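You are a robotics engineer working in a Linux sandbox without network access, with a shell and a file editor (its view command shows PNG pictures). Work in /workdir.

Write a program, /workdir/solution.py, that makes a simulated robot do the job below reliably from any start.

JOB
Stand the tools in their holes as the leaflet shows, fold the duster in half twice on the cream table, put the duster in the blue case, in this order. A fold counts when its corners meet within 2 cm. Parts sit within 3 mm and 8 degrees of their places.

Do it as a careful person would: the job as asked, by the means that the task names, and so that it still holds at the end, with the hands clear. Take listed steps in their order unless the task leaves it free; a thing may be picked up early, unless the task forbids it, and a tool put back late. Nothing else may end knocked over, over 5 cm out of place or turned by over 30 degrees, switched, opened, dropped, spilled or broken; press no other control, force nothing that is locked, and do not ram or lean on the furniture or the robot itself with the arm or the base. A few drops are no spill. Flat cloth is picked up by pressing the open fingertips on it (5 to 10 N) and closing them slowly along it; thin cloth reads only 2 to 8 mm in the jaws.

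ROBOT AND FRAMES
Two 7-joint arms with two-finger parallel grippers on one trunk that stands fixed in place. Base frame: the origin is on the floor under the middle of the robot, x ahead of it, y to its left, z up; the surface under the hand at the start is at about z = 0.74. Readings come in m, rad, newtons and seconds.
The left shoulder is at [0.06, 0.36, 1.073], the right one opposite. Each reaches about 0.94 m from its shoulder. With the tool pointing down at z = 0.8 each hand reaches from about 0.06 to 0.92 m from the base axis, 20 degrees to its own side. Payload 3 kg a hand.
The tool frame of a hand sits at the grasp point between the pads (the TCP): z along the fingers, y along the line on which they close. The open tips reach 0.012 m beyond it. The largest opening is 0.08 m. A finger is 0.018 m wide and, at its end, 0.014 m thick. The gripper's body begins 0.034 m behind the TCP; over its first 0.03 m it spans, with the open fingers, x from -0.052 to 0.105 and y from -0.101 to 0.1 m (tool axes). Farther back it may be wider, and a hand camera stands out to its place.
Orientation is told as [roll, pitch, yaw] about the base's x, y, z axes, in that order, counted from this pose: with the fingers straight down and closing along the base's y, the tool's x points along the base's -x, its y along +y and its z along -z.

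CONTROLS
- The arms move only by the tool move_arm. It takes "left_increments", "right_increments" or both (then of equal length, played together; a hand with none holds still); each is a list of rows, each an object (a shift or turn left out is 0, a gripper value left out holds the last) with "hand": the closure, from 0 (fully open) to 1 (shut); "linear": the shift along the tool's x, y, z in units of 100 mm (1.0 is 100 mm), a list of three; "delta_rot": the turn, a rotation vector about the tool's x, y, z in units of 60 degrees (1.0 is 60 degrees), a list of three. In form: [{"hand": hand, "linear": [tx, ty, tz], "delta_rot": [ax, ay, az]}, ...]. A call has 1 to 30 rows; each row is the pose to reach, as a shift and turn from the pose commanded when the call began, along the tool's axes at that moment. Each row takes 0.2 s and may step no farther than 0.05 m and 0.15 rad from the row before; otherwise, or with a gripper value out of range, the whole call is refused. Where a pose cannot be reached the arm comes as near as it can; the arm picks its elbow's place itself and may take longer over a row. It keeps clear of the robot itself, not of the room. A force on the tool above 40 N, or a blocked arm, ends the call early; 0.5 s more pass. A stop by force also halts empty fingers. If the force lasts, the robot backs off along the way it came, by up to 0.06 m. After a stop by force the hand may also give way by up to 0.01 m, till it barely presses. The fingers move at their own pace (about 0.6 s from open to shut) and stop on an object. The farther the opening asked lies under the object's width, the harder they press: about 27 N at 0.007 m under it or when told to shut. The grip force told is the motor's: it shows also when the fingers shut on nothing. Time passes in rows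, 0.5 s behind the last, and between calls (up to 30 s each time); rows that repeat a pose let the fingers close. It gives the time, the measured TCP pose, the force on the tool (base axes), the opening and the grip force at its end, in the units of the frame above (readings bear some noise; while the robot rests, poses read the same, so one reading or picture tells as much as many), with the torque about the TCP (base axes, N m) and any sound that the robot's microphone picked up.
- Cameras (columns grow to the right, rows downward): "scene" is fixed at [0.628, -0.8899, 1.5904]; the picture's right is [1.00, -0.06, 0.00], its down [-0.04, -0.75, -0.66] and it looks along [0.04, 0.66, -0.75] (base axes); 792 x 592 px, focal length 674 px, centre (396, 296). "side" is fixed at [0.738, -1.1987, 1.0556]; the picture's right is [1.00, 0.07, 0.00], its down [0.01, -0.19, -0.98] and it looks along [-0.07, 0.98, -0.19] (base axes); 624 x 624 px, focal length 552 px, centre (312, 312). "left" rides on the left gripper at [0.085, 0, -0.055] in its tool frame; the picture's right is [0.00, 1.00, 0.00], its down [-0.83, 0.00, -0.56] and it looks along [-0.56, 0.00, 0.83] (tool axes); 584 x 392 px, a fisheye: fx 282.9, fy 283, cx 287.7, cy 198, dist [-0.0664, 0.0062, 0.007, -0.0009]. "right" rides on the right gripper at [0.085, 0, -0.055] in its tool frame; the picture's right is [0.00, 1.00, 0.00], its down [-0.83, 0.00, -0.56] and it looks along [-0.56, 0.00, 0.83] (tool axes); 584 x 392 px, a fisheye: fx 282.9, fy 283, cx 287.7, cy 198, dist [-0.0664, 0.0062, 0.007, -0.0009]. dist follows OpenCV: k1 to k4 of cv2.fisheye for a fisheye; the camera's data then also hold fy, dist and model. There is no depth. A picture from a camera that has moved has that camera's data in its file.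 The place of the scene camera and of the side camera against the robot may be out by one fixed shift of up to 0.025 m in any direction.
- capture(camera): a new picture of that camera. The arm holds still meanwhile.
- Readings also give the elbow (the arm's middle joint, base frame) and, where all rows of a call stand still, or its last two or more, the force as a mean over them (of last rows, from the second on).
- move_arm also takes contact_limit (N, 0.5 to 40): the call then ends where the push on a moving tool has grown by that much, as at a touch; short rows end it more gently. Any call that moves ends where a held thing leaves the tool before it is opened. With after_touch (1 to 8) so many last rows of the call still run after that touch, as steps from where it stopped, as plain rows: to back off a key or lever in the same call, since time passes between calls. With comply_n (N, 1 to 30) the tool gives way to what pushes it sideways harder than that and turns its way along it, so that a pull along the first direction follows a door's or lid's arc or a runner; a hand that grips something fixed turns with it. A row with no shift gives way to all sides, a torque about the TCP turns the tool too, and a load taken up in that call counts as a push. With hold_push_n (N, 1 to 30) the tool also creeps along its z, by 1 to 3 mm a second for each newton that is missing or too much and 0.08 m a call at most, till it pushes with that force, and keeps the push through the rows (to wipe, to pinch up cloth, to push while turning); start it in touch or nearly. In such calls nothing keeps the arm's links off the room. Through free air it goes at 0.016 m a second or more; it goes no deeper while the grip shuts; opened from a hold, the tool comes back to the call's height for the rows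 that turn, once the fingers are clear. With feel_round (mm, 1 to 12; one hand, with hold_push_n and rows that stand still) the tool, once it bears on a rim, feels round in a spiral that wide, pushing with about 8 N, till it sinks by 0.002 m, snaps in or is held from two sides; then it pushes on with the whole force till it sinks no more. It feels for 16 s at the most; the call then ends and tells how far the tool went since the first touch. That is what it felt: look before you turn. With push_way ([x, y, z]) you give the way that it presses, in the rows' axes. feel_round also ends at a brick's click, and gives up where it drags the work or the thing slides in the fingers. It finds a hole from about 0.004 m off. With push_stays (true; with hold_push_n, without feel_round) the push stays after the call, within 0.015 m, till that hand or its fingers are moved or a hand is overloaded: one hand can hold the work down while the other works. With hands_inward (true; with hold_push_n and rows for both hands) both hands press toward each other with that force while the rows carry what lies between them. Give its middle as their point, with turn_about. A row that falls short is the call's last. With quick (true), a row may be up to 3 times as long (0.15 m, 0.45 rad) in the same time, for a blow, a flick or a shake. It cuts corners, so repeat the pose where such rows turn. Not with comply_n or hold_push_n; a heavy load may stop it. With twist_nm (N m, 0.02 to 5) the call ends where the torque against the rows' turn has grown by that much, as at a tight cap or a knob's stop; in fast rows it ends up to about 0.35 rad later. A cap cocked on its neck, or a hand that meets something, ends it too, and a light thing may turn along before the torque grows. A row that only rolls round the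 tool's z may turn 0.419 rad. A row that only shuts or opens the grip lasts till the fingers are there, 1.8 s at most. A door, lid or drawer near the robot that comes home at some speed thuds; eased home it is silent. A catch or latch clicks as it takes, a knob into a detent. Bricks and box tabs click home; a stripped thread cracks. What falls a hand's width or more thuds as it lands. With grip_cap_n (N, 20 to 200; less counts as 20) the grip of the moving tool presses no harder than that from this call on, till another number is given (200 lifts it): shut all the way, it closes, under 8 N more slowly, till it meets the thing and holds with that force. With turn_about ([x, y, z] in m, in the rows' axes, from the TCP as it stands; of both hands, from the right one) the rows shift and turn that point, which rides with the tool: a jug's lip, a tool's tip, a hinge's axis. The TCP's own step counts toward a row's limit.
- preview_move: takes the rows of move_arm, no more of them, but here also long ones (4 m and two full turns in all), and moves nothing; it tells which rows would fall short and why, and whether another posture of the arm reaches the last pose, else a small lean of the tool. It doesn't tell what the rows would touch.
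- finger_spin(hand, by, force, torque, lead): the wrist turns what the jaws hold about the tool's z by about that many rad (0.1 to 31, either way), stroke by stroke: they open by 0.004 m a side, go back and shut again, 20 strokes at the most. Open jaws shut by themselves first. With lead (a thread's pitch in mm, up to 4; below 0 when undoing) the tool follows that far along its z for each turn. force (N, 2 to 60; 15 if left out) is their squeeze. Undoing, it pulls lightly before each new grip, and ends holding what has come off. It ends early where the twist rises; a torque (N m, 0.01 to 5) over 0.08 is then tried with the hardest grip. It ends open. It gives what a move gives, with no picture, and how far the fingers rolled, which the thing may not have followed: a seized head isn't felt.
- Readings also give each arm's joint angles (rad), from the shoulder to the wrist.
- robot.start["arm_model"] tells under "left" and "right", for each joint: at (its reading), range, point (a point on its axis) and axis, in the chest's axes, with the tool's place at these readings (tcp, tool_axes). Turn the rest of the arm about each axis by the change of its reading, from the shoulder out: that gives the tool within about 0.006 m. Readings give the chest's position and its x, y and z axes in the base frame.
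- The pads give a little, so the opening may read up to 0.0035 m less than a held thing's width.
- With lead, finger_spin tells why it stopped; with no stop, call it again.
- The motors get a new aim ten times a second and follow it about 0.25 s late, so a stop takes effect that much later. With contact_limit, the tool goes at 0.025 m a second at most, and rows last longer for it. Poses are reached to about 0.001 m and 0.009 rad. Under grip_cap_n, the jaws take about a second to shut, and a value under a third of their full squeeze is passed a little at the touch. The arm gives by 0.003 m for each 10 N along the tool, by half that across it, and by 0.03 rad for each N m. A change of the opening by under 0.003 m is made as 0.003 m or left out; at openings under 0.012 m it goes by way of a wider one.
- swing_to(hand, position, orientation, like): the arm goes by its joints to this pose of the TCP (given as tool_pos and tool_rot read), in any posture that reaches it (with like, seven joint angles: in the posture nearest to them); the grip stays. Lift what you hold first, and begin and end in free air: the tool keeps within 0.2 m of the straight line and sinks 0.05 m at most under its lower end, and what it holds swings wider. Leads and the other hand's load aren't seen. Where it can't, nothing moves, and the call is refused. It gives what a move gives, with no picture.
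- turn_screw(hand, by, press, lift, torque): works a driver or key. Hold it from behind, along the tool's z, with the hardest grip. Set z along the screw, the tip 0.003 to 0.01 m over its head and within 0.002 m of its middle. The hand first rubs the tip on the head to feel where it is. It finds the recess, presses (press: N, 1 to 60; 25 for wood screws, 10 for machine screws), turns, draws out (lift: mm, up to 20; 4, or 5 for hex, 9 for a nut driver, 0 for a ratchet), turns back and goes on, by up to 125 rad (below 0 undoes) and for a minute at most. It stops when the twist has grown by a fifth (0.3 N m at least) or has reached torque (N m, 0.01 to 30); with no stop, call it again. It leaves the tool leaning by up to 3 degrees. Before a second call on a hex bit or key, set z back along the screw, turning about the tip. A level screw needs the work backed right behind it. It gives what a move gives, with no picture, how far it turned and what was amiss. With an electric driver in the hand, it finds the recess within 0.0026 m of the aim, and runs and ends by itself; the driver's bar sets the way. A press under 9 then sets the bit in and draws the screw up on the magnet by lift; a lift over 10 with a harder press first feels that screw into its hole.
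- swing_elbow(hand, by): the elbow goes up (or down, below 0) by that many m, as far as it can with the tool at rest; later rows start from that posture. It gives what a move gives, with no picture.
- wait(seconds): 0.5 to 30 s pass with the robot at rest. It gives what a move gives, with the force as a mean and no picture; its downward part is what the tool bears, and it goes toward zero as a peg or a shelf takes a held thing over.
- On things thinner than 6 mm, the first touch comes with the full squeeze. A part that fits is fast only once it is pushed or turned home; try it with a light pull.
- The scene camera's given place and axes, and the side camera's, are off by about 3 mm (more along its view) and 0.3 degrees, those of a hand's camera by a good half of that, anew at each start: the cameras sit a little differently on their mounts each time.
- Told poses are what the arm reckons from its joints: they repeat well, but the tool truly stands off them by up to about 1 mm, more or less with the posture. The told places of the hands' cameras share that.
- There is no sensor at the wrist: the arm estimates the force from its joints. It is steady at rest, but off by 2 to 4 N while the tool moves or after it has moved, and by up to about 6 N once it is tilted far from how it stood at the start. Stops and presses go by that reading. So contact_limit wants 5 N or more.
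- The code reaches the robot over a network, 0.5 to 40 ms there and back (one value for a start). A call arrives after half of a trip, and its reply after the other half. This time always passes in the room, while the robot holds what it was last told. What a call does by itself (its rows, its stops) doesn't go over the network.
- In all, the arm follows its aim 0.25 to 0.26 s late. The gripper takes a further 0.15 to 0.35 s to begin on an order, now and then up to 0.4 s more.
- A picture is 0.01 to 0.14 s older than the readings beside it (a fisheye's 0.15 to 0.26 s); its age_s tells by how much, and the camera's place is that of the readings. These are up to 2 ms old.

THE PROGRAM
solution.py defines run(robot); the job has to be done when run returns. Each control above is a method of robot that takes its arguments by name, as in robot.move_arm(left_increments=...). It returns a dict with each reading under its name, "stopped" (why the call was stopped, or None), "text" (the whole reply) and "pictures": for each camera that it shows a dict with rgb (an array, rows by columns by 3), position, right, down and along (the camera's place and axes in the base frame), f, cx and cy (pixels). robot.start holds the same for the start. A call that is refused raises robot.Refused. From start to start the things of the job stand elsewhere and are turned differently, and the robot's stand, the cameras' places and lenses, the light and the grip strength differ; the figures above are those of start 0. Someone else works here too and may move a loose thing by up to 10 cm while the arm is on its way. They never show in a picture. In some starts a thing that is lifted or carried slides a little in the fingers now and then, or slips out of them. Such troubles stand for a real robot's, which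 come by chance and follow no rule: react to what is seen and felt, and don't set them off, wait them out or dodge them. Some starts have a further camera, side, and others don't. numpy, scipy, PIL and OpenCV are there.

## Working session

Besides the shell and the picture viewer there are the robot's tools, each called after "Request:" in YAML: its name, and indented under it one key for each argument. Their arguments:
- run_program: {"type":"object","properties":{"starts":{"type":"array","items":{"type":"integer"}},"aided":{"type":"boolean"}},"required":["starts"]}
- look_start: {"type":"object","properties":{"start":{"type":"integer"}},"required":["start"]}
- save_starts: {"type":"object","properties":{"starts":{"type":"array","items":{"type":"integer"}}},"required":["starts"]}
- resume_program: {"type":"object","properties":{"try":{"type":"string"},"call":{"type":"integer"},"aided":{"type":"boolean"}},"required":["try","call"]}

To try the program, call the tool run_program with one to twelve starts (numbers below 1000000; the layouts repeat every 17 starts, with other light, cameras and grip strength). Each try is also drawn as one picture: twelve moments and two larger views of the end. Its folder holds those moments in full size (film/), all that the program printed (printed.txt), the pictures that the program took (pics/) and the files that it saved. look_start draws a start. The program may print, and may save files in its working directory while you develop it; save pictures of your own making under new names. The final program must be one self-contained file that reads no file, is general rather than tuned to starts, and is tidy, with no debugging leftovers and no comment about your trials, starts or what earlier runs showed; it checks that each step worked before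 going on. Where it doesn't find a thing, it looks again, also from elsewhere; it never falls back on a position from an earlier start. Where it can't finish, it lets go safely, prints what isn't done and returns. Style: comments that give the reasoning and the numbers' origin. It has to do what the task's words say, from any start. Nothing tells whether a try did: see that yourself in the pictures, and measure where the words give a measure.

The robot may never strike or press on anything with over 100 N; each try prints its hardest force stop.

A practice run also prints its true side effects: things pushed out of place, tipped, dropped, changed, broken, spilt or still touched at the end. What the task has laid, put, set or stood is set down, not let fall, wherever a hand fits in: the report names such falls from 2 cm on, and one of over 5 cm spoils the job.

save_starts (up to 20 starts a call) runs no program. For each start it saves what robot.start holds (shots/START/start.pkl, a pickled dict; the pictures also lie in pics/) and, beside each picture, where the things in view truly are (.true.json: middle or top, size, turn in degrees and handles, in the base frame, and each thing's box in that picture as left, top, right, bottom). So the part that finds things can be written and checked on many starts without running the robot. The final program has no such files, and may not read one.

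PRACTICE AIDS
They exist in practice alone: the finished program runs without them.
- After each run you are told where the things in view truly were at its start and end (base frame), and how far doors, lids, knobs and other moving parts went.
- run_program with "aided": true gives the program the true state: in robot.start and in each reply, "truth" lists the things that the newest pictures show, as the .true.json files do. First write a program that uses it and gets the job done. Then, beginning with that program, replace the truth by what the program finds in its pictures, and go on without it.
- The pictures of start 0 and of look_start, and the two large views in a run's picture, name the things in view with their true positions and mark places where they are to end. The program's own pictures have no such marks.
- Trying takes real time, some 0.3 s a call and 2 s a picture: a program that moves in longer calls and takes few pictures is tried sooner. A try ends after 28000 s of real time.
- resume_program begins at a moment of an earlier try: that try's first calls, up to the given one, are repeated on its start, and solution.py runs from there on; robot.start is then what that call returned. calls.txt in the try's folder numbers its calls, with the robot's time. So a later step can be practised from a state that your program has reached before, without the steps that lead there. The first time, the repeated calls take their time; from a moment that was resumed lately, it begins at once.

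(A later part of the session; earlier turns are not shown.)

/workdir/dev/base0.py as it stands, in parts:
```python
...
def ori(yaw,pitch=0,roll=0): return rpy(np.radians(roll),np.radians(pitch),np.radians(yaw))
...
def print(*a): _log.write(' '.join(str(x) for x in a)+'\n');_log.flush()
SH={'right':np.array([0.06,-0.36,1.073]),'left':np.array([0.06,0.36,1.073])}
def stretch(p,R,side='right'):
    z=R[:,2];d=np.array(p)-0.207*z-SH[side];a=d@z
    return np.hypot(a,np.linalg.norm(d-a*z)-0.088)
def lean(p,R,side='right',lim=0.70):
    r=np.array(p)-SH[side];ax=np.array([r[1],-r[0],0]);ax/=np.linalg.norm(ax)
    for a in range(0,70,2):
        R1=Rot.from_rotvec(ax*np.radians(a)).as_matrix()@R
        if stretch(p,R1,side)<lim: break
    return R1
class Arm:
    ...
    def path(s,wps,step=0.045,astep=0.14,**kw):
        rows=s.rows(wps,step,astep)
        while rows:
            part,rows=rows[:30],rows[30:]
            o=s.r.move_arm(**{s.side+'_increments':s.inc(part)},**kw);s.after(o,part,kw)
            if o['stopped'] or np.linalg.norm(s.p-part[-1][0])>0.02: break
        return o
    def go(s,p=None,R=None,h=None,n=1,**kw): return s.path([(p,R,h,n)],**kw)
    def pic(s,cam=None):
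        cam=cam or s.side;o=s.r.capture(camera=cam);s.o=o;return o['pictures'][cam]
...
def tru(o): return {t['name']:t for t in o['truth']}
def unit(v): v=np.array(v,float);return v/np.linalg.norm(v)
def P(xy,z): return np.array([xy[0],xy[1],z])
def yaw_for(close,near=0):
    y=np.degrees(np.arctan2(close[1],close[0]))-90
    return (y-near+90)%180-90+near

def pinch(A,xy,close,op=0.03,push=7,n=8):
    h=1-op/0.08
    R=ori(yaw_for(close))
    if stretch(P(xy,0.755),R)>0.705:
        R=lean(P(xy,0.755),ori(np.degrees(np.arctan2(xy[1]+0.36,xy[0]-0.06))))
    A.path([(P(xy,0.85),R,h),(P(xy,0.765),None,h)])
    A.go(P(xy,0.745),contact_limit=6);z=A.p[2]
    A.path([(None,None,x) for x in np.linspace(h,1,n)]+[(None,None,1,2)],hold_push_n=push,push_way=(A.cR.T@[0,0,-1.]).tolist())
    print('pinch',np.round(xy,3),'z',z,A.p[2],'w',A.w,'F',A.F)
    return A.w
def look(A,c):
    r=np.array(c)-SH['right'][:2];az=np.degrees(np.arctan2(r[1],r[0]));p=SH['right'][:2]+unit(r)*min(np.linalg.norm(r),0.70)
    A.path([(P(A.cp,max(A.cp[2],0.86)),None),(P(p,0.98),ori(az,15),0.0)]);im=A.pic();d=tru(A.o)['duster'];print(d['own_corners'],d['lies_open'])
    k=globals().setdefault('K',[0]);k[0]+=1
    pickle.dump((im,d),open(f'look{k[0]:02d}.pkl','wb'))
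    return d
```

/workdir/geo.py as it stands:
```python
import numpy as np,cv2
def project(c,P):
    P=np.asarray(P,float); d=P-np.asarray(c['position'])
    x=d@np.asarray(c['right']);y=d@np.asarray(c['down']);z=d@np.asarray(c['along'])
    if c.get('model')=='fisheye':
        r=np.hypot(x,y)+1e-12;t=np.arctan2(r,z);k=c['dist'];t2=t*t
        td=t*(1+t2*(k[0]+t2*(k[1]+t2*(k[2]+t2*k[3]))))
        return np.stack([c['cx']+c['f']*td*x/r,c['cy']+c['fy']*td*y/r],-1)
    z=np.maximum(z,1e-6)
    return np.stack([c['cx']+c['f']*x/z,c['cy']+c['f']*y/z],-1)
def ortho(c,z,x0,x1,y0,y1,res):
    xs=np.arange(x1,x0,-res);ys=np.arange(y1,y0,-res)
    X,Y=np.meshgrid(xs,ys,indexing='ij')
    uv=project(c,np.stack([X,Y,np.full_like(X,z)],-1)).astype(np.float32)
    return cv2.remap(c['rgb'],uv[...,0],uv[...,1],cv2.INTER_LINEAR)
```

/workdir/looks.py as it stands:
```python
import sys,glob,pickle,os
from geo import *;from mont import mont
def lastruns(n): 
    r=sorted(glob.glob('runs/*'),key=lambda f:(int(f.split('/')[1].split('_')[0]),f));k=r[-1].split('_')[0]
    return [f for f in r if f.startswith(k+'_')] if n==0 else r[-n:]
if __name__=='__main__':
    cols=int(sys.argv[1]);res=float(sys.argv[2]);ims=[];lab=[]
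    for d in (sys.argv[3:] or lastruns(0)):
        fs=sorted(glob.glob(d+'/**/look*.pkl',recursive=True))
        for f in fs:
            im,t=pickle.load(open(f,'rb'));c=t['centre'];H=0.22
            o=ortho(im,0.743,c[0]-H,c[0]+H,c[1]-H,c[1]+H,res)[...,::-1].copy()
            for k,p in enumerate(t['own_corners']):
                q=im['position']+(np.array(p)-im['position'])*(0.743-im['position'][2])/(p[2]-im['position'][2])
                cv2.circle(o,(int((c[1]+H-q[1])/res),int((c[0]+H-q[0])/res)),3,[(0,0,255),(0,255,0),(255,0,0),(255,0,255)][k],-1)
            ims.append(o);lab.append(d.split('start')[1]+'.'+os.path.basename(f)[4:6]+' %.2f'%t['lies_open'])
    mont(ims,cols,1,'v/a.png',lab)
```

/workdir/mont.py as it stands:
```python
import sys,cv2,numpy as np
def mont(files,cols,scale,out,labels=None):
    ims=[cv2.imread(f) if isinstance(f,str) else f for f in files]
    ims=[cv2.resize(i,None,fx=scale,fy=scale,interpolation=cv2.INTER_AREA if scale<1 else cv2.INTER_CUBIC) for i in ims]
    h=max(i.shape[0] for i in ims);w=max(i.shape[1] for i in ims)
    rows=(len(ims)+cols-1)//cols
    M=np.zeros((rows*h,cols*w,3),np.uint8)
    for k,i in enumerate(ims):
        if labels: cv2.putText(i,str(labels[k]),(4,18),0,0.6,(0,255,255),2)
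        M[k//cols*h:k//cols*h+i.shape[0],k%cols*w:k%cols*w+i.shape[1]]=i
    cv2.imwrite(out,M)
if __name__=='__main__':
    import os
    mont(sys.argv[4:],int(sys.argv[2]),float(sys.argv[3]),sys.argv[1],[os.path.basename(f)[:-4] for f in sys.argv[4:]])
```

```bash
cd /workdir; ls runs/005_start3; grep -h -v '^\[\[' runs/005*/log.txt | cut -c1-150; python3 looks.py 6 0.0014
```

```text
calls.txt
film
film.png
log.txt
look01.pkl
look02.pkl
look03.pkl
look04.pkl
look05.pkl
look06.pkl
pics
printed.txt
solution.py
pinch [ 0.665 -0.219] z 0.762 0.7598 w 0.0026 F [-4.1 -1.1  8.4]
hang 0 [[0.694, -0.409, 1.14], [0.752, -0.415, 1.001], [0.732, -0.46, 0.849], [0.639, -0.354, 0.918]]
pinch [ 0.711 -0.482] z 0.7545 0.7547 w 0.0088 F [0.4 1.4 6.5]
hang 2 [[0.674, -0.418, 0.794], [0.699, -0.467, 0.891], [0.671, -0.453, 1.13], [0.712, -0.458, 0.942]]
pinch [ 0.688 -0.612] z 0.7551 0.7549 w 0.0018 F [-0.8  0.8  7. ]
hang 2 [[0.633, -0.461, 0.796], [0.719, -0.469, 0.869], [0.658, -0.443, 1.142], [0.696, -0.386, 0.939]]
pinch [ 0.648 -0.313] z 0.7545 0.754 w 0.0 F [-1.9 -0.8  6.8]
pinch [ 0.647 -0.311] z 0.7545 0.7541 w 0.0 F [-1.8 -0.2  6.6]
pinch [ 0.516 -0.342] z 0.7541 0.7542 w 0.0 F [1.3 0.7 6.2]
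pinch [ 0.517 -0.342] z 0.7543 0.7542 w 0.0 F [-2.9 -0.9  7.7]
pinch [ 0.518 -0.342] z 0.7547 0.7542 w 0.0025 F [-2.1 -1.2  8.2]
hang 3 [[0.671, -0.387, 0.903], [0.676, -0.398, 0.776], [0.709, -0.472, 0.887], [0.701, -0.443, 1.13]]
pinch [ 0.704 -0.593] z 0.7551 0.755 w 0.0019 F [ 0.7 -1.5  5.5]
hang 3 [[0.63, -0.39, 0.918], [0.672, -0.364, 0.801], [0.753, -0.455, 0.897], [0.691, -0.452, 1.122]]
pinch [ 0.693 -0.601] z 0.7554 0.755 w 0.0025 F [-2.4  0.   7. ]
hang 3 [[0.626, -0.45, 0.932], [0.688, -0.381, 0.808], [0.724, -0.407, 0.917], [0.695, -0.454, 1.151]]
pinch [ 0.704 -0.073] z 0.7579 0.7569 w 0.0 F [-0.7 -0.5  5.6]
pinch [ 0.678 -0.076] z 0.7569 0.7554 w 0.0025 F [ 0.6 -1.8  6.9]
hang 3 [[0.753, -0.251, 0.904], [0.76, -0.246, 0.775], [0.776, -0.333, 0.907], [0.765, -0.276, 1.128]]
pinch [ 0.761 -0.113] z 0.7546 0.7542 w 0.0021 F [0.  1.6 6.7]
hang 3 [[0.748, -0.236, 0.913], [0.77, -0.284, 0.772], [0.819, -0.316, 0.901], [0.769, -0.275, 1.128]]
pinch [ 0.824 -0.434] z 0.7551 0.7548 w 0.0 F [-0.9  0.7  7.2]
pinch [ 0.825 -0.434] z 0.7553 0.7551 w 0.0 F [-1.2  2.6  7. ]
pinch [ 0.538 -0.343] z 0.7547 0.7546 w 0.0019 F [0.2 0.9 6.5]
hang 3 [[0.635, -0.449, 0.899], [0.672, -0.356, 0.78], [0.699, -0.461, 0.889], [0.7, -0.442, 1.125]]
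pinch [ 0.624 -0.283] z 0.7576 0.7549 w 0.0022 F [1.8 0.1 6.7]
hang 1 [[0.635, -0.4, 0.903], [0.696, -0.416, 1.126], [0.725, -0.385, 0.911], [0.669, -0.497, 0.778]]
pinch [ 0.634 -0.583] z 0.7549 0.7544 w 0.0022 F [-0.8  0.7  5.7]
hang 3 [[0.686, -0.511, 0.909], [0.661, -0.391, 0.774], [0.719, -0.473, 0.912], [0.696, -0.439, 1.125]]
pinch [ 0.656 -0.264] z 0.7545 0.7543 w 0.0022 F [-0.8  0.7  6.3]
hang 1 [[0.717, -0.379, 0.905], [0.696, -0.421, 1.125], [0.725, -0.412, 0.91], [0.674, -0.458, 0.773]]
pinch [ 0.67  -0.595] z 0.7547 0.7544 w 0.0022 F [0.2 0.2 6.3]
hang 3 [[0.675, -0.499, 0.909], [0.683, -0.424, 0.772], [0.738, -0.358, 0.905], [0.697, -0.437, 1.125]]
```

View /workdir/v/a.png

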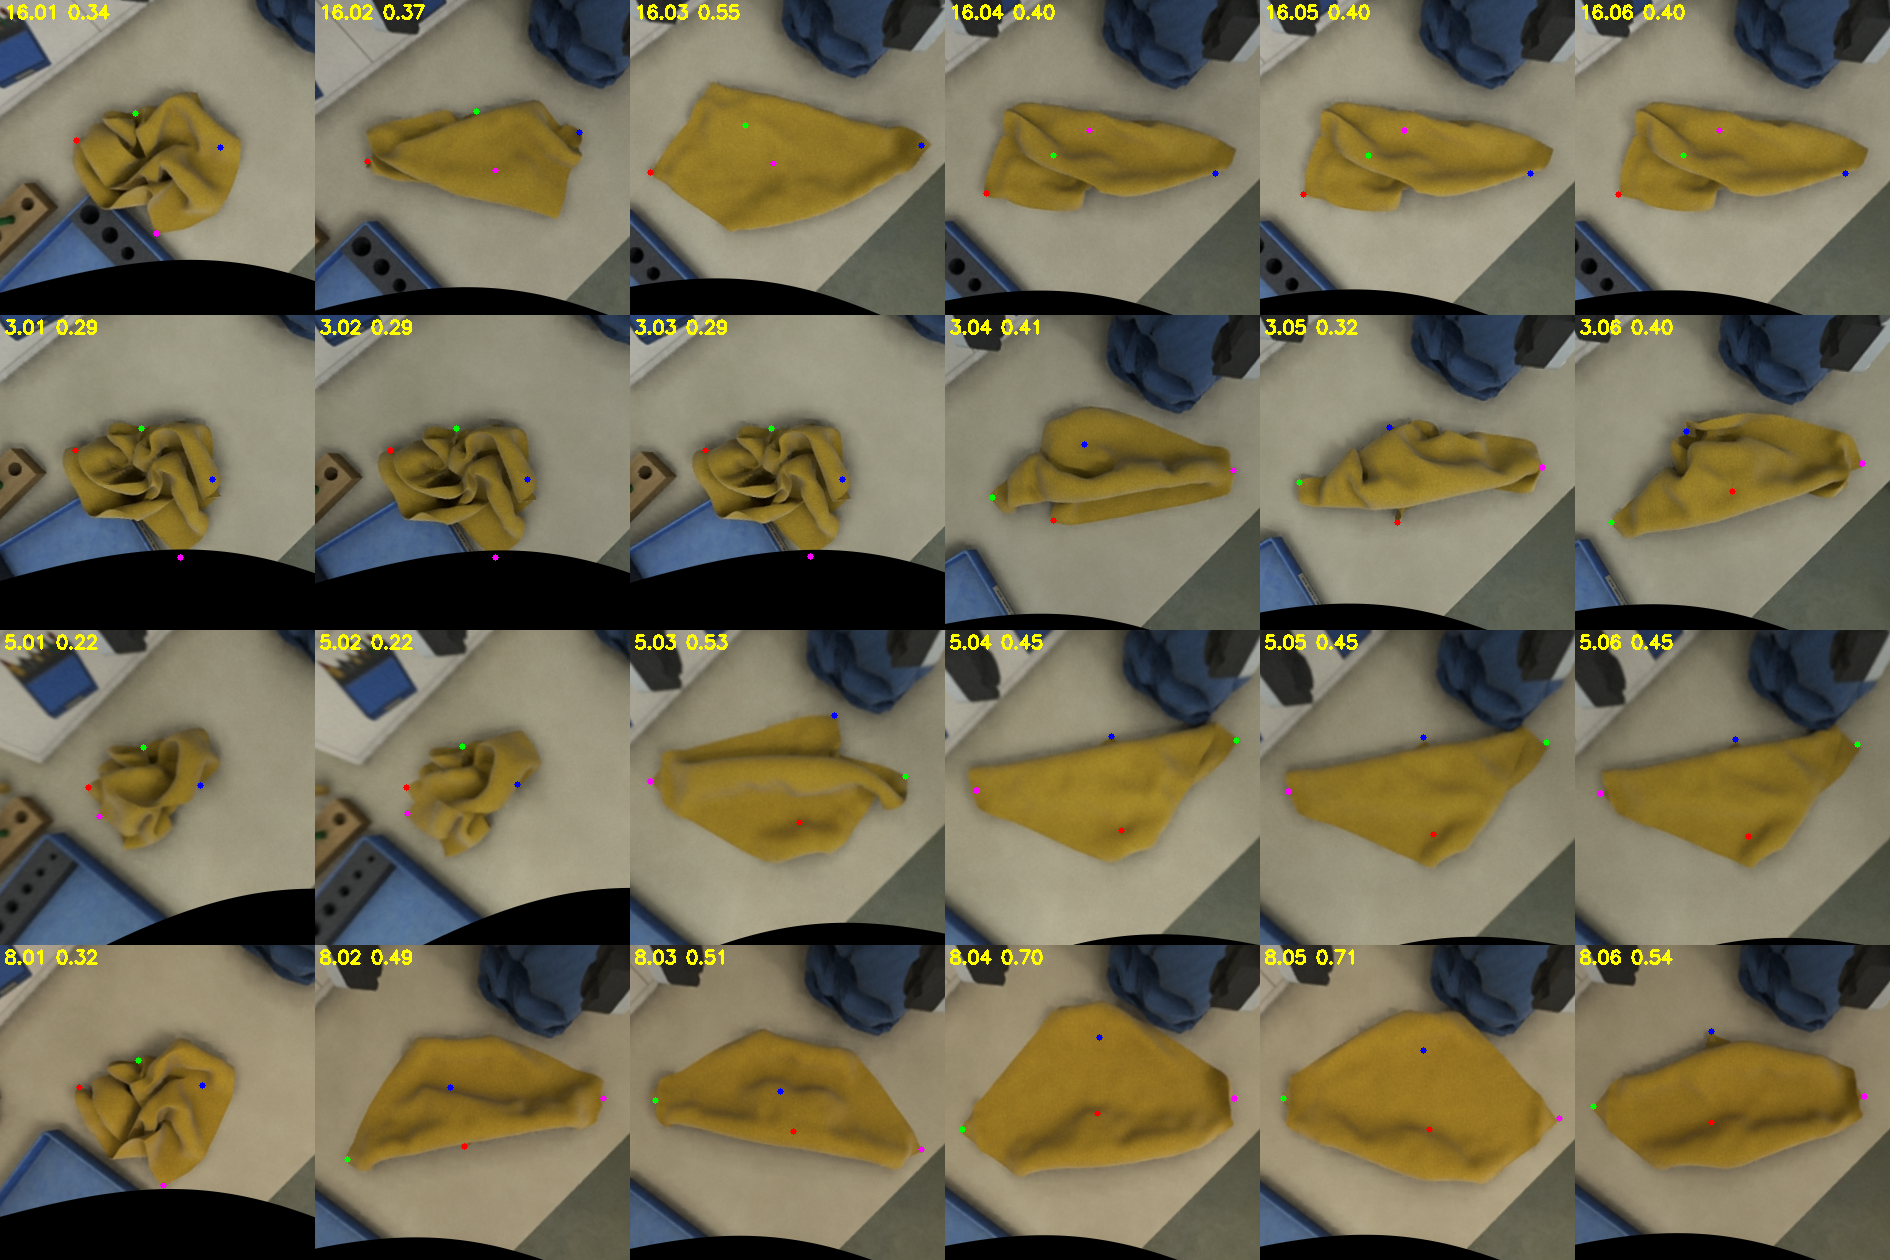

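```bash
cd /workdir; grep -n capture runs/005_start8/calls.txt | tr '\n' ' '; grep '^\[\[' runs/005_start8/log.txt
cat > dev/e1.py <<'E'
def drag(A,xy,close,d,op=0.04,lift=0.008,rel=0.4):
    w=pinch(A,xy,close,op)
    z=A.p[2]+lift;p=P(np.array(xy)+d,z)
    A.path([(P(xy,z),None),(p,lean(p,A.cR))],step=0.015);print('w',A.w)
    A.go(h=rel)
def run(robot):
    A=Arm(robot,'right');c=np.array([0.696,-0.428])
    d=look(A,c);C=np.array(d['own_corners'])
    drag(A,[0.62,-0.44],[1,0],[-0.13,0])
    d=look(A,c);C=np.array(d['own_corners'])
    drag(A,C[2,:2]-[0.04,0],[1,0],[0.17,0])
    d=look(A,c);C=np.array(d['own_corners'])
E
cat dev/base0.py dev/e1.py > solution.py
```

```text
3:3 4.5 s capture 9:9 18.6 s capture 13:13 27.9 s capture 19:19 39.8 s capture 23:23 49.4 s capture 29:29 60.6 s capture 33:33 70.7 s capture 39:39 82.3 s capture 43:43 91.5 s capture 49:49 102.1 s capture 53:53 111.9 s capture [[0.644, -0.23, 0.749], [0.683, -0.308, 0.741], [0.647, -0.399, 0.741], [0.51, -0.345, 0.749]] 0.32
[[0.631, -0.424, 0.741], [0.612, -0.258, 0.741], [0.714, -0.403, 0.741], [0.698, -0.619, 0.741]] 0.49
[[0.65, -0.429, 0.741], [0.694, -0.235, 0.741], [0.706, -0.411, 0.741], [0.625, -0.609, 0.741]] 0.51
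[[0.673, -0.427, 0.741], [0.651, -0.237, 0.741], [0.781, -0.43, 0.741], [0.694, -0.62, 0.741]] 0.7
[[0.651, -0.441, 0.741], [0.695, -0.235, 0.741], [0.762, -0.432, 0.741], [0.667, -0.623, 0.741]] 0.71
[[0.658, -0.403, 0.741], [0.68, -0.237, 0.741], [0.783, -0.404, 0.748], [0.695, -0.618, 0.741]] 0.54
```

Request:
resume_program:
  try: "005_start8"
  call: 43
  aided: true

```text
start 8: the program ran to its end; ended at 129 s after 16 calls; force stops 0; side effects: none; picture: runs/006_start8/film.png
truly, at the start (base frame, m): blue case middle [0.442, -0.234, 0.753], turned 143.0 degrees; oiler middle [0.424, -0.027, 0.778], turned 161.0 degrees; drill chuck middle [0.5, -0.062, 0.766], turned 56.0 degrees; brass arbor middle [0.599, -0.105, 0.767], turned -112.0 degrees; chip brush middle [0.522, 0.025, 0.787], turned -45.0 degrees; marking crayon middle [0.617, -0.069, 0.781], turned -45.0 degrees; tommy bar middle [0.572, -0.024, 0.778], turned -45.0 degrees; duster middle [0.624, -0.335, 0.756], its own corners [[0.644, -0.23, 0.749], [0.683, -0.308, 0.741], [0.647, -0.399, 0.741], [0.51, -0.345, 0.749]], 32% lying open; cream table top [0.887, -0.435, 0.74], turned -45.0 degrees; blue case inside top [0.456, -0.216, 0.744], turned 143.0 degrees; tool block middle [0.581, -0.033, 0.749], turned -45.0 degrees; leaflet middle [0.915, -0.163, 0.873], turned -44.0 degrees
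truly, at the end (base frame, m): blue case middle [0.442, -0.234, 0.753], turned 143.0 degrees; oiler middle [0.424, -0.027, 0.778], turned 161.0 degrees; drill chuck middle [0.5, -0.062, 0.766], turned 56.0 degrees; brass arbor middle [0.599, -0.105, 0.767], turned -112.0 degrees; chip brush middle [0.522, 0.025, 0.787], turned -45.0 degrees; marking crayon middle [0.617, -0.069, 0.781], turned -45.0 degrees; tommy bar middle [0.572, -0.024, 0.778], turned -45.0 degrees; duster middle [0.582, -0.428, 0.748], its own corners [[0.519, -0.419, 0.741], [0.627, -0.263, 0.741], [0.749, -0.451, 0.741], [0.588, -0.586, 0.741]], 57% lying open; cream table top [0.887, -0.435, 0.74], turned -45.0 degrees; blue case inside top [0.456, -0.216, 0.744], turned 143.0 degrees; blue work t-shirt middle [0.905, -0.534, 0.783], its own corners (two of the hem, then the upper outer ends) [[0.837, -0.605, 0.743], [0.894, -0.512, 0.741], [0.928, -0.679, 0.752], [0.81, -0.526, 0.741]], the middle of its top edge [0.998, -0.48, 0.744], 12% lying open; leaflet middle [0.915, -0.163, 0.873], turned -44.0 degrees
```

```bash
cd /workdir; d=$(ls -d runs/* | tail -1); cat $d/log.txt | cut -c1-150; python3 looks.py 6 0.001
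```

```text
[[0.651, -0.441, 0.741], [0.695, -0.235, 0.741], [0.762, -0.432, 0.741], [0.667, -0.623, 0.741]] 0.71
pinch [ 0.62 -0.44] z 0.7582 0.7577 w 0.007 F [-1.5  0.2  8.1]
w 0.0062
[[0.519, -0.419, 0.741], [0.627, -0.263, 0.741], [0.723, -0.442, 0.741], [0.588, -0.586, 0.741]] 0.55
pinch [ 0.683 -0.442] z 0.756 0.7556 w 0.0 F [-3.1  1.6  8.8]
w 0.0
[[0.519, -0.419, 0.741], [0.627, -0.263, 0.741], [0.749, -0.451, 0.741], [0.588, -0.586, 0.741]] 0.57
```

View /workdir/v/a.png

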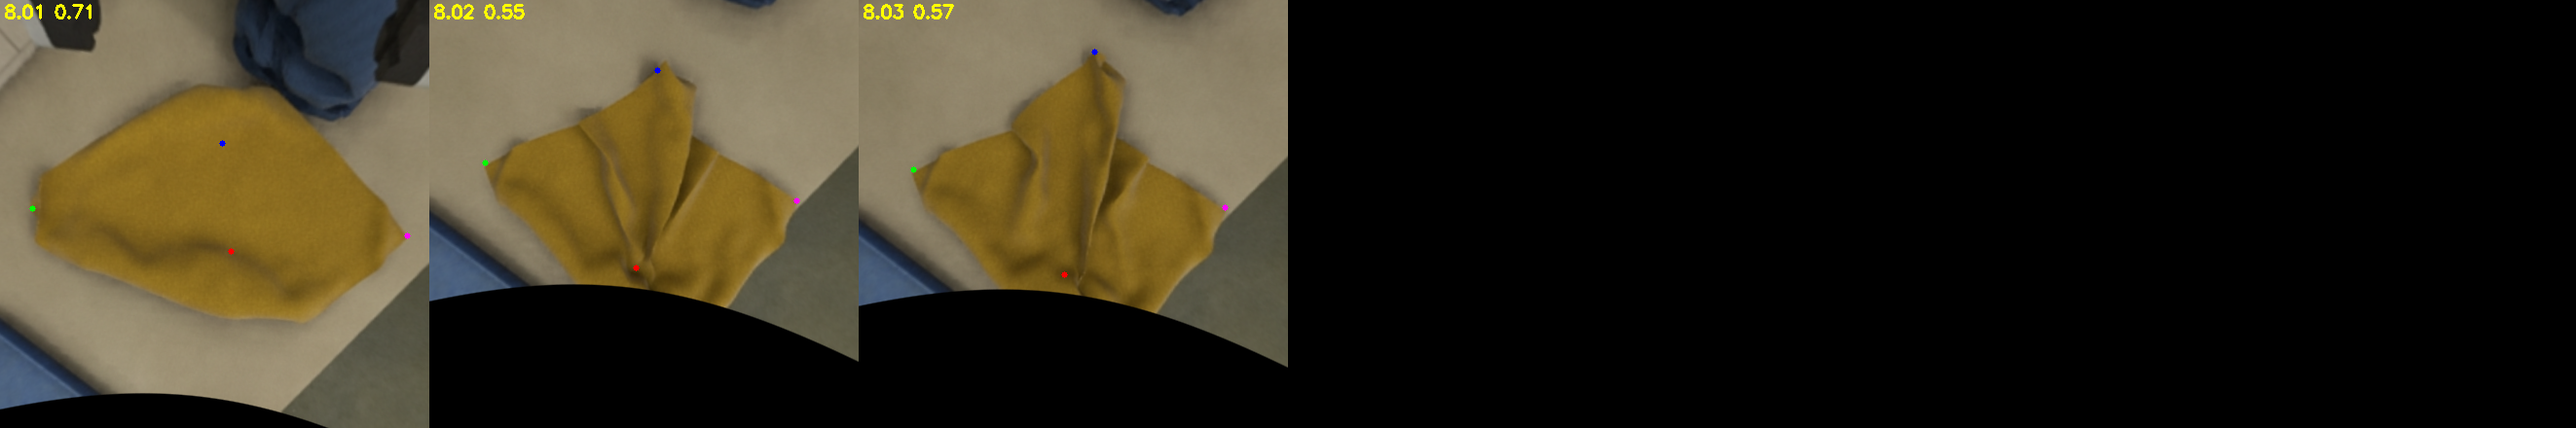

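```bash
cd /workdir; tail -3 runs/006_start8/calls.txt
cat > dev/e1.py <<'E'
def staged(A,xy,close,op,push=7):
    h=1-op/0.08
    R=ori(yaw_for(close))
    A.path([(P(A.cp,0.82),None),(P(xy,0.82),R,h),(P(xy,0.765),None,h)])
    A.go(P(xy,0.745),contact_limit=6);print('touch',A.p[2],A.w);A.pic()
    ops=list(np.linspace(op,0.013,4))
    for a,b in zip(ops,ops[1:]):
        A.path([(None,None,1-x/0.08) for x in np.linspace(a,b,4)[1:]]+[(None,None,1-b/0.08,1)],hold_push_n=push);print(A.p[2],A.w,A.F);A.pic()
    A.path([(None,None,1,3)],hold_push_n=push);print(A.p[2],A.w,A.F);A.pic()
    A.go(P(xy,0.775));print('lift',A.w);A.pic()
    A.go(P(xy,0.758));A.go(h=h)
def run(robot):
    A=Arm(robot,'right');c=np.array([0.696,-0.428])
    staged(A,[0.612,-0.30],[0,1],0.025)
    staged(A,[0.595,-0.545],[0,1],0.04)
    staged(A,[0.70,-0.445],[1,0],0.04)
    staged(A,[0.60,-0.32],[1,0],0.05)
    look(A,c)
E
cat dev/base0.py dev/e1.py > solution.py
```

```text
57 126.1 s move_arm
58 129.4 s move_arm
59 129.4 s capture
```

Request:
resume_program:
  try: "006_start8"
  call: 59
  aided: true

```text
start 8: the program ran to its end; ended at 201 s after 62 calls; force stops 0; side effects: none; picture: runs/007_start8/film.png
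truly, at the start (base frame, m): blue case middle [0.442, -0.234, 0.753], turned 143.0 degrees; oiler middle [0.424, -0.027, 0.778], turned 161.0 degrees; drill chuck middle [0.5, -0.062, 0.766], turned 56.0 degrees; brass arbor middle [0.599, -0.105, 0.767], turned -112.0 degrees; chip brush middle [0.522, 0.025, 0.787], turned -45.0 degrees; marking crayon middle [0.617, -0.069, 0.781], turned -45.0 degrees; tommy bar middle [0.572, -0.024, 0.778], turned -45.0 degrees; duster middle [0.624, -0.335, 0.756], its own corners [[0.644, -0.23, 0.749], [0.683, -0.308, 0.741], [0.647, -0.399, 0.741], [0.51, -0.345, 0.749]], 32% lying open; cream table top [0.887, -0.435, 0.74], turned -45.0 degrees; blue case inside top [0.456, -0.216, 0.744], turned 143.0 degrees; tool block middle [0.581, -0.033, 0.749], turned -45.0 degrees; leaflet middle [0.915, -0.163, 0.873], turned -44.0 degrees
truly, at the end (base frame, m): blue case middle [0.442, -0.234, 0.753], turned 143.0 degrees; oiler middle [0.424, -0.027, 0.778], turned 161.0 degrees; drill chuck middle [0.5, -0.062, 0.766], turned 56.0 degrees; brass arbor middle [0.599, -0.105, 0.767], turned -112.0 degrees; chip brush middle [0.522, 0.025, 0.787], turned -45.0 degrees; marking crayon middle [0.617, -0.069, 0.781], turned -45.0 degrees; tommy bar middle [0.572, -0.024, 0.778], turned -45.0 degrees; duster middle [0.584, -0.424, 0.748], its own corners [[0.52, -0.419, 0.741], [0.623, -0.259, 0.741], [0.743, -0.486, 0.742], [0.582, -0.579, 0.741]], 59% lying open; cream table top [0.887, -0.435, 0.74], turned -45.0 degrees; blue case inside top [0.456, -0.216, 0.744], turned 143.0 degrees; blue work t-shirt middle [0.905, -0.534, 0.783], its own corners (two of the hem, then the upper outer ends) [[0.837, -0.605, 0.743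], [0.894, -0.512, 0.741], [0.928, -0.679, 0.752], [0.81, -0.526, 0.741]], the middle of its top edge [0.998, -0.48, 0.744], 12% lying open; leaflet middle [0.915, -0.163, 0.873], turned -44.0 degrees
```

```bash
cd /workdir; d=$(ls -d runs/* | tail -1); cat $d/log.txt | cut -c1-150; python3 - <<E
import glob,cv2
from mont import mont
fs=sorted(glob.glob('$d/pics/*right.png'))[-25:-1]
mont([cv2.imread(f)[200:392,168:408] for f in fs],6,1.3,'v/a.png')
E
```

```text
touch 0.755 0.0251
0.7542 0.02 [0. 1. 5.]
0.7541 0.0165 [-1.7  1.9  7.3]
[144.4] right n=4 p=[ 0.6127 -0.2976  0.7545] err=[0.  0.9 0.4] aerr=0.16 w=0.0127 F=[-0.3  1.7  0.2] stop=stopped in row 4 (right hand): the held thi
0.7545 0.0127 [-0.3  1.7  0.2]
0.7545 0.0019 [-2.2  1.7  7.8]
lift 0.0019
touch 0.7548 0.04
0.7544 0.0313 [-2.  -0.9  7.4]
0.7544 0.0211 [-1.9 -1.8  7.2]
0.7544 0.013 [-1.8 -0.8  8.9]
0.7545 0.0022 [-0.3 -2.8  7.3]
lift 0.0022
touch 0.7557 0.0302
0.7552 0.0302 [-2.5  2.5  8.2]
0.7552 0.0216 [-3.5  1.3  7.7]
0.7551 0.0127 [-2.8  2.5  8.7]
0.755 0.0022 [-2.4  2.5  6.6]
lift 0.0019
touch 0.7601 0.05
0.7548 0.0375 [-1.5  1.   6.8]
0.755 0.0246 [-1.5  0.9  7.2]
0.7549 0.0127 [-1.3  1.6  6.4]
0.7549 0.0019 [-1.2  1.4  7.4]
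lift 0.0019
[[0.52, -0.419, 0.741], [0.623, -0.259, 0.741], [0.743, -0.486, 0.742], [0.582, -0.579, 0.741]] 0.59
```

View /workdir/v/a.png

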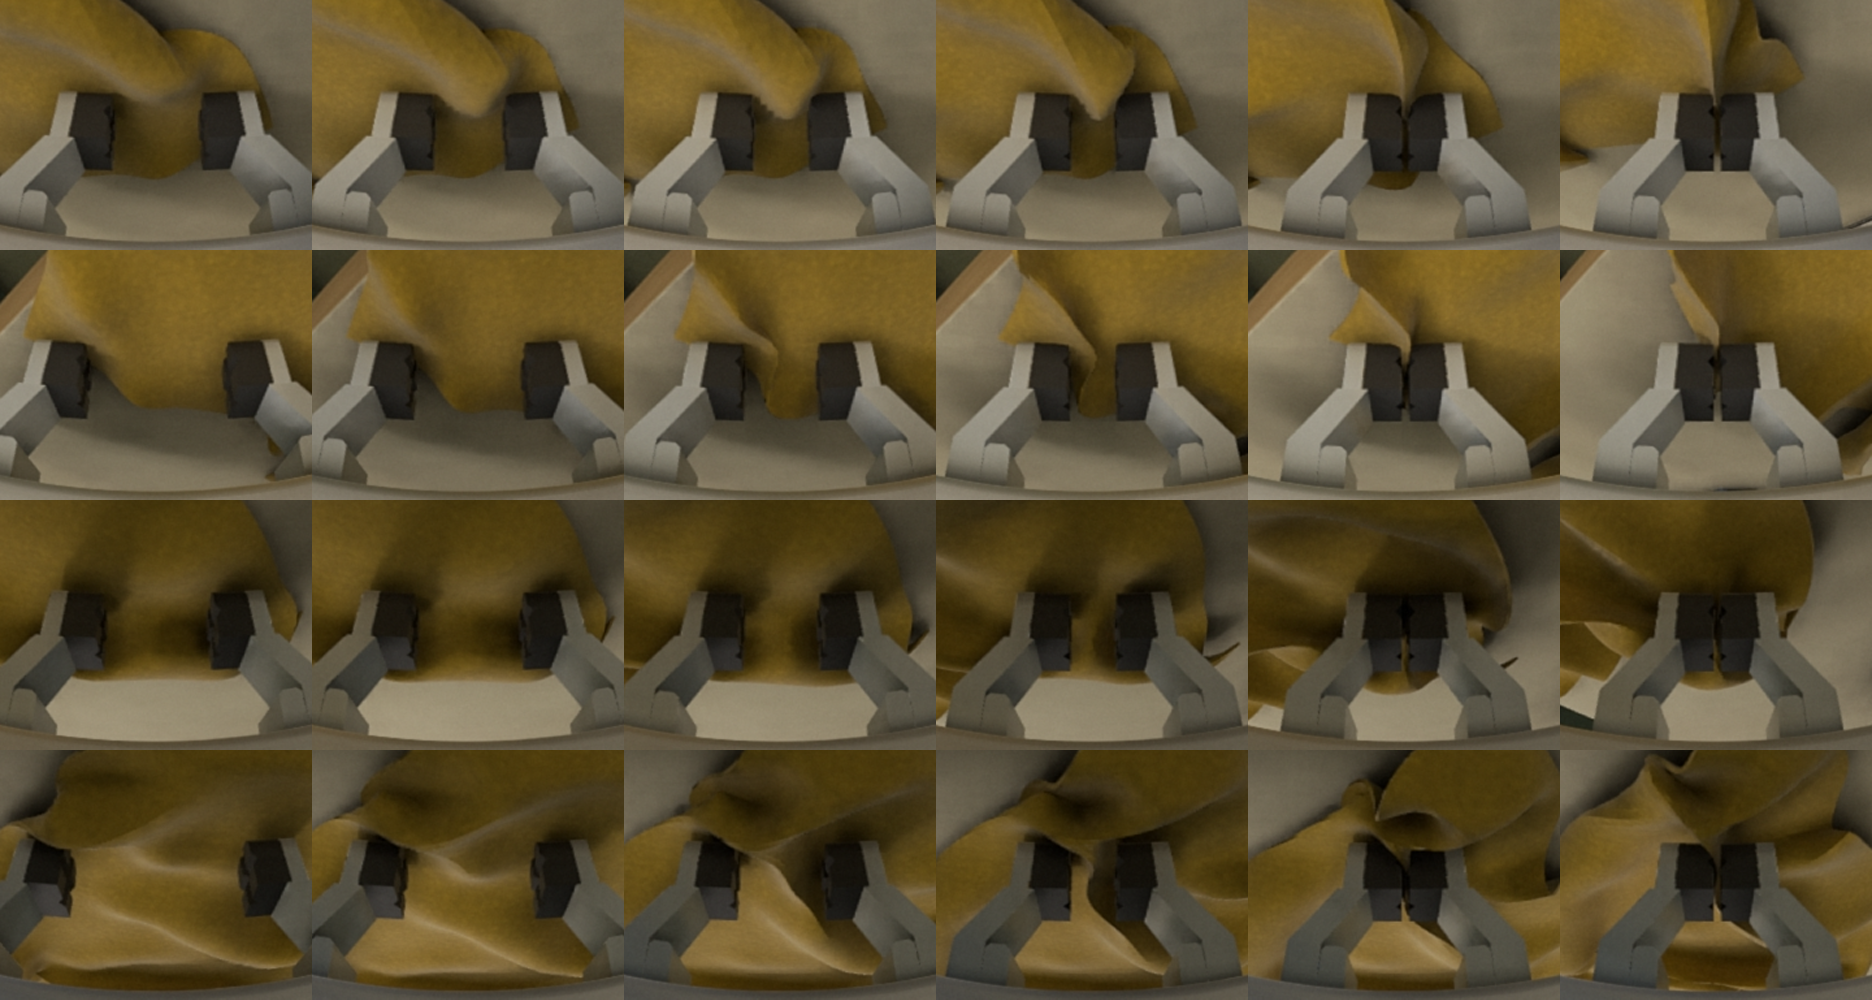

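```bash
cd /workdir; tail -1 runs/007_start8/calls.txt; python3 - <<'E'
s=open('dev/base0.py').read()
s=s[:s.index('def pinch')]+'''
def pinch(A,xy,close,op=0.03,push=7,R=None):
    h=1-op/0.08
    if R is None:
        R=ori(yaw_for(close))
        if stretch(P(xy,0.755),R,A.side)>0.708:
            d=np.array(xy)-SH[A.side][:2];R=lean(P(xy,0.755),ori(np.degrees(np.arctan2(d[1],d[0]))),A.side,0.708)
    A.path([(P(A.cp,max(A.cp[2],0.81)),None),(P(xy,0.81),R,h),(P(xy,0.768),None,h)])
    A.go(P(xy,0.745),contact_limit=6);z=A.p[2];w0=A.w
    n=int(np.ceil((op-0.013)/0.0032));way=(A.cR.T@[0,0,-1.]).tolist()
    A.path([(None,None,h,2)]+[(None,None,1-x/0.08) for x in np.linspace(op,0.013,n+1)[1:]]+[(None,None,1-0.013/0.08,1),(None,None,1,3)],hold_push_n=push,push_way=way)
    if A.last['stopped']: A.path([(None,None,1,3)],hold_push_n=push,push_way=way)
    print('pinch',np.round(xy,3),'z',z,A.p[2],'w',w0,A.w,'F',A.F)
    return A.w
def look(A,c):
    r=np.array(c)-SH['right'][:2];az=np.degrees(np.arctan2(r[1],r[0]));p=SH['right'][:2]+unit(r)*min(np.linalg.norm(r)-0.06,0.70)
    A.path([(P(A.cp,max(A.cp[2],0.82)),None),(P(p,0.99),ori(az,15),0.0)]);im=A.pic();d=tru(A.o)['duster'];print(d['own_corners'],d['lies_open'],{k:v for k,v in d.items() if k not in('name','centre','corners','top_z','own_corners','lies_open')})
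    k=globals().setdefault('K',[0]);k[0]+=1
    pickle.dump((im,d),open(f'look{k[0]:02d}.pkl','wb'))
    return d
'''
open('dev/base0.py','w').write(s)
E
cat > dev/e1.py <<'E'
def run(robot):
    T=tru(robot.start)
    A=Arm(robot,'right');L=Arm(robot,'left')
    L.go([0.45,0.3,1.1])
    u=unit([1,-1]);v=unit([1,1]);c=np.array(T['cream table']['top'][:2])-0.185*u-0.14*v
    for k in range(16):
        d=look(A,c);C=np.array(d['own_corners']);m=np.array(d['centre'][:2])
        if d['lies_open']>0.95: break
        if k<2:
            r=np.linalg.norm(C[:,:2]-m,axis=1)-10*np.maximum(0,np.linalg.norm(C[:,:2]-[0.06,-0.36],axis=1)-0.78);i=np.argmax(r);dv=unit(C[i,:2]-m)
            w=pinch(A,C[i,:2]-0.028*dv,dv,0.03)
            s=np.array([0,1.])*np.sign(dv[1]);R=ori(0);a=c-0.17*s
            A.path([(P(A.cp,0.9),None),(P(c,1.14),lean(P(c,1.14),R))])
            A.path([(P(a,1.13),lean(P(a,1.13),R)),(P(a+0.33*s,0.77),lean(P(a+0.35*s,0.78),R))],step=0.025)
            A.go(h=0.4);continue
        best=None
        for sg in(1,-1):
            for j in range(4):
                Q=np.array([c+0.2*np.array([np.cos(a),np.sin(a)]) for a in sg*(np.arange(4)+j)*np.pi/2]);e=np.linalg.norm(Q-C[:,:2],axis=1)
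                if best is None or (e**2).sum()<best[0]: best=((e**2).sum(),Q,e)
        _,Q,e=best
        # corners on the outline first
        im=pickle.load(open(f'look{K[0]:02d}.pkl','rb'))[0]
        i=np.argmax(e+np.random.rand(4)*0.03);dv=unit(Q[i]-c);out=unit(C[i,:2]-m)
        g=C[i,:2]-0.02*out
        w=pinch(A,g,out,0.03)
        t=Q[i]-0.025*dv;R=lean(P(t,0.76),A.cR,lim=0.71)
        A.path([(P(g,0.775),None),(P(t,0.775),R),(P(t,0.759),R)],step=0.02);print('moved',i,np.round(t,3),A.w)
        A.go(h=0.5)
    look(A,c)
E
cat dev/base0.py dev/e1.py > solution.py
```

```text
121 201.1 s capture
```

Request:
run_program:
  starts: [8,16]
  aided: true

```text
start 8: the program ran to its end; ended at 272 s after 117 calls; force stops 1, the hardest at 40 N; side effects: none; picture: runs/008_start8/film.png
truly, at the start (base frame, m): blue case middle [0.442, -0.234, 0.753], turned 143.0 degrees; oiler middle [0.424, -0.027, 0.778], turned 161.0 degrees; drill chuck middle [0.5, -0.062, 0.766], turned 56.0 degrees; brass arbor middle [0.599, -0.105, 0.767], turned -112.0 degrees; chip brush middle [0.522, 0.025, 0.787], turned -45.0 degrees; marking crayon middle [0.617, -0.069, 0.781], turned -45.0 degrees; tommy bar middle [0.572, -0.024, 0.778], turned -45.0 degrees; duster middle [0.624, -0.335, 0.756], its own corners [[0.644, -0.23, 0.749], [0.683, -0.308, 0.741], [0.647, -0.399, 0.741], [0.51, -0.345, 0.749]], 32% lying open; cream table top [0.887, -0.435, 0.74], turned -45.0 degrees; blue case inside top [0.456, -0.216, 0.744], turned 143.0 degrees; tool block middle [0.581, -0.033, 0.749], turned -45.0 degrees; leaflet middle [0.915, -0.163, 0.873], turned -44.0 degrees
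truly, at the end (base frame, m): blue case middle [0.442, -0.234, 0.753], turned 143.0 degrees; oiler middle [0.424, -0.027, 0.778], turned 161.0 degrees; drill chuck middle [0.5, -0.062, 0.766], turned 56.0 degrees; brass arbor middle [0.599, -0.105, 0.767], turned -112.0 degrees; chip brush middle [0.522, 0.025, 0.787], turned -45.0 degrees; marking crayon middle [0.617, -0.069, 0.781], turned -45.0 degrees; tommy bar middle [0.572, -0.024, 0.778], turned -45.0 degrees; duster middle [0.602, -0.444, 0.748], its own corners [[0.467, -0.436, 0.741], [0.559, -0.262, 0.741], [0.771, -0.43, 0.745], [0.657, -0.57, 0.741]], 70% lying open; cream table top [0.887, -0.435, 0.74], turned -45.0 degrees; blue case inside top [0.456, -0.216, 0.744], turned 143.0 degrees; blue work t-shirt middle [0.901, -0.533, 0.781], its own corners (two of the hem, then the upper outer ends) [[0.838, -0.605, 0.743], [0.893, -0.514, 0.742], [0.929, -0.679, 0.753], [0.808, -0.54, 0.741]], the middle of its top edge [0.997, -0.479, 0.744], 12% lying open; leaflet middle [0.915, -0.163, 0.873], turned -44.0 degrees; tool block middle [0.581, -0.033, 0.749], turned -45.0 degrees

start 16: the program ran to its end; ended at 271 s after 118 calls; force stops 0; side effects: none; picture: runs/008_start16/film.png
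truly, at the start (base frame, m): blue case middle [0.452, -0.213, 0.753], turned -136.0 degrees; oiler middle [0.617, -0.06, 0.778], turned 157.0 degrees; drill chuck middle [0.554, -0.005, 0.766], turned -126.0 degrees; brass arbor middle [0.557, 0.134, 0.767], turned 111.0 degrees; chip brush middle [0.47, -0.021, 0.787], turned -46.0 degrees; marking crayon middle [0.562, -0.117, 0.781], turned -46.0 degrees; tommy bar middle [0.518, -0.071, 0.778], turned -46.0 degrees; duster middle [0.647, -0.306, 0.756], its own corners [[0.671, -0.192, 0.741], [0.708, -0.275, 0.741], [0.66, -0.394, 0.741], [0.539, -0.304, 0.741]], 34% lying open; cream table top [0.887, -0.435, 0.74], turned -45.0 degrees; blue case inside top [0.436, -0.197, 0.744], turned -136.0 degrees; tool block middle [0.527, -0.08, 0.749], turned -46.0 degrees
truly, at the end (base frame, m): blue case middle [0.452, -0.213, 0.753], turned -136.0 degrees; oiler middle [0.617, -0.06, 0.778], turned 157.0 degrees; drill chuck middle [0.554, -0.005, 0.766], turned -126.0 degrees; brass arbor middle [0.557, 0.134, 0.767], turned 111.0 degrees; chip brush middle [0.47, -0.021, 0.787], turned -46.0 degrees; marking crayon middle [0.562, -0.117, 0.781], turned -46.0 degrees; tommy bar middle [0.518, -0.071, 0.778], turned -46.0 degrees; duster middle [0.653, -0.33, 0.748], its own corners [[0.667, -0.246, 0.763], [0.506, -0.398, 0.741], [0.651, -0.499, 0.741], [0.828, -0.31, 0.741]], 61% lying open; cream table top [0.887, -0.435, 0.74], turned -45.0 degrees; blue case inside top [0.436, -0.197, 0.744], turned -136.0 degrees; blue work t-shirt middle [0.903, -0.534, 0.782], its own corners (two of the hem, then the upper outer ends) [[0.838, -0.605, 0.743], [0.893, -0.513, 0.742], [0.929, -0.679, 0.753], [0.808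, -0.54, 0.741]], the middle of its top edge [0.997, -0.479, 0.744], 12% lying open; leaflet middle [0.893, -0.175, 0.873], turned -52.0 degrees; tool block middle [0.527, -0.08, 0.749], turned -46.0 degrees
```

```bash
cd /workdir; grep -h -v '^\[\[' runs/008*/log.txt | cut -c1-110; python3 looks.py 9 0.002
```

```text
[9.2] right n=12 p=[ 0.666  -0.2208  0.7594] err=[ 0.6 -1.3 -3.9] aerr=0.33 w=0.0121 F=[-3.1 -2.3  3. ] stop=s
pinch [ 0.665 -0.219] z 0.7633 0.7594 w 0.0301 0.0062 F [-5.4 -3.   7. ]
pinch [ 0.68  -0.444] z 0.7622 0.756 w 0.0299 0.0 F [-0.9  2.4  8.3]
pinch [ 0.652 -0.439] z 0.7562 0.7555 w 0.0207 0.0024 F [-1.6 -1.2  7.1]
moved 3 [ 0.482 -0.403] 0.0015
pinch [ 0.639 -0.443] z 0.7553 0.7547 w 0.0297 0.0011 F [-3.4  2.6  7. ]
moved 3 [ 0.482 -0.403] 0.0011
pinch [ 0.635 -0.447] z 0.7554 0.7543 w 0.0304 0.0 F [ 2.3 -1.8  7.1]
moved 3 [ 0.832 -0.403] 0.0
pinch [ 0.634 -0.446] z 0.7553 0.754 w 0.0299 0.0029 F [ 2.3 -1.   5.9]
moved 3 [ 0.832 -0.403] 0.0015
pinch [ 0.657 -0.394] z 0.7558 0.7553 w 0.0299 0.0029 F [0.3 0.9 7.3]
moved 1 [ 0.482 -0.403] 0.0026
pinch [ 0.602 -0.493] z 0.7552 0.7547 w 0.0304 0.0024 F [-3.  -3.7  4.8]
moved 2 [ 0.657 -0.578] 0.0015
pinch [ 0.662 -0.34 ] z 0.7554 0.7543 w 0.0304 0.0 F [-3.   1.   6.5]
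moved 0 [ 0.657 -0.228] 0.0
pinch [ 0.675 -0.351] z 0.7549 0.7539 w 0.0301 0.0 F [-0.8 -0.8  7. ]
moved 0 [ 0.657 -0.228] 0.0
pinch [ 0.68 -0.35] z 0.7549 0.7538 w 0.0301 0.0 F [-2.3  0.6  7.5]
moved 0 [ 0.657 -0.228] 0.0
pinch [ 0.682 -0.35 ] z 0.7551 0.7537 w 0.0299 0.0 F [-2.  -0.4  7.8]
moved 0 [ 0.657 -0.228] 0.0
pinch [ 0.684 -0.349] z 0.7548 0.7541 w 0.0301 0.0029 F [0.3 0.4 6.5]
moved 0 [ 0.657 -0.228] 0.002
pinch [ 0.652 -0.479] z 0.7555 0.7539 w 0.0297 0.0 F [ 0.3 -0.5  6. ]
moved 2 [ 0.657 -0.578] 0.0
pinch [ 0.804 -0.313] z 0.7613 0.7547 w 0.0304 0.0011 F [-6.1 -4.8  6.9]
moved 3 [ 0.832 -0.403] 0.0009
pinch [ 0.649 -0.479] z 0.7553 0.7543 w 0.0301 0.0 F [-1.   1.6  7. ]
moved 2 [ 0.657 -0.578] 0.0
pinch [ 0.538 -0.343] z 0.7551 0.7545 w 0.03 0.0022 F [2.8 1.3 7.9]
pinch [ 0.622 -0.232] z 0.7544 0.7543 w 0.0302 0.0022 F [0.4 0.7 6.7]
pinch [ 0.619 -0.409] z 0.7567 0.7559 w 0.0297 0.0 F [-0.7  2.   6.2]
moved 0 [ 0.482 -0.403] 0.0
pinch [ 0.619 -0.409] z 0.7573 0.7585 w 0.0305 0.0067 F [0.1 1.7 6.9]
moved 0 [ 0.482 -0.403] 0.0041
pinch [ 0.619 -0.437] z 0.7562 0.7555 w 0.0203 0.0 F [-2.1  1.6  7.2]
moved 2 [ 0.832 -0.403] 0.0
pinch [ 0.635 -0.444] z 0.7558 0.7547 w 0.0302 0.0 F [ 0.1 -0.2  4.7]
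moved 2 [ 0.832 -0.403] 0.0
pinch [ 0.636 -0.447] z 0.7556 0.7545 w 0.0297 0.0 F [-2.1  1.8  6.9]
moved 2 [ 0.832 -0.403] 0.0
pinch [ 0.638 -0.447] z 0.7555 0.7544 w 0.0297 0.0019 F [-2.9  2.4  6.6]
moved 2 [ 0.832 -0.403] 0.0019
pinch [ 0.604 -0.413] z 0.7593 0.758 w 0.03 0.0073 F [ 0.9 -1.5  7.1]
moved 0 [ 0.482 -0.403] 0.0043
pinch [ 0.704 -0.419] z 0.756 0.755 w 0.03 0.0 F [-2.4  3.2  6.6]
moved 2 [ 0.832 -0.403] 0.0
pinch [ 0.712 -0.421] z 0.7553 0.7546 w 0.0267 0.0 F [-3.1  1.5  7.2]
moved 2 [ 0.832 -0.403] 0.0
pinch [ 0.717 -0.424] z 0.7559 0.7548 w 0.0297 0.0 F [-1.9  1.9  6.6]
moved 2 [ 0.832 -0.403] 0.0
pinch [ 0.727 -0.427] z 0.7556 0.755 w 0.0297 0.0 F [0.5 2.9 4.6]
moved 2 [ 0.832 -0.403] 0.0
pinch [ 0.734 -0.428] z 0.7555 0.7546 w 0.03 0.0 F [-3.6  4.4  7.3]
moved 2 [ 0.832 -0.403] 0.0
pinch [ 0.57  -0.513] z 0.7551 0.7543 w 0.0302 0.0019 F [-0.2 -2.3  5.2]
moved 3 [ 0.657 -0.578] 0.0019
[262.2] right n=7 p=[ 0.5602 -0.2806  0.7784] err=[-3.4  0.9 10.4] aerr=0.76 w=0.0294 F=[-1.9  0.5  3.2] stop=
pinch [ 0.564 -0.281] z 0.7783 0.755 w 0.0297 0.0 F [-0.2  2.1  0.1]
moved 1 [ 0.657 -0.228] 0.0
```

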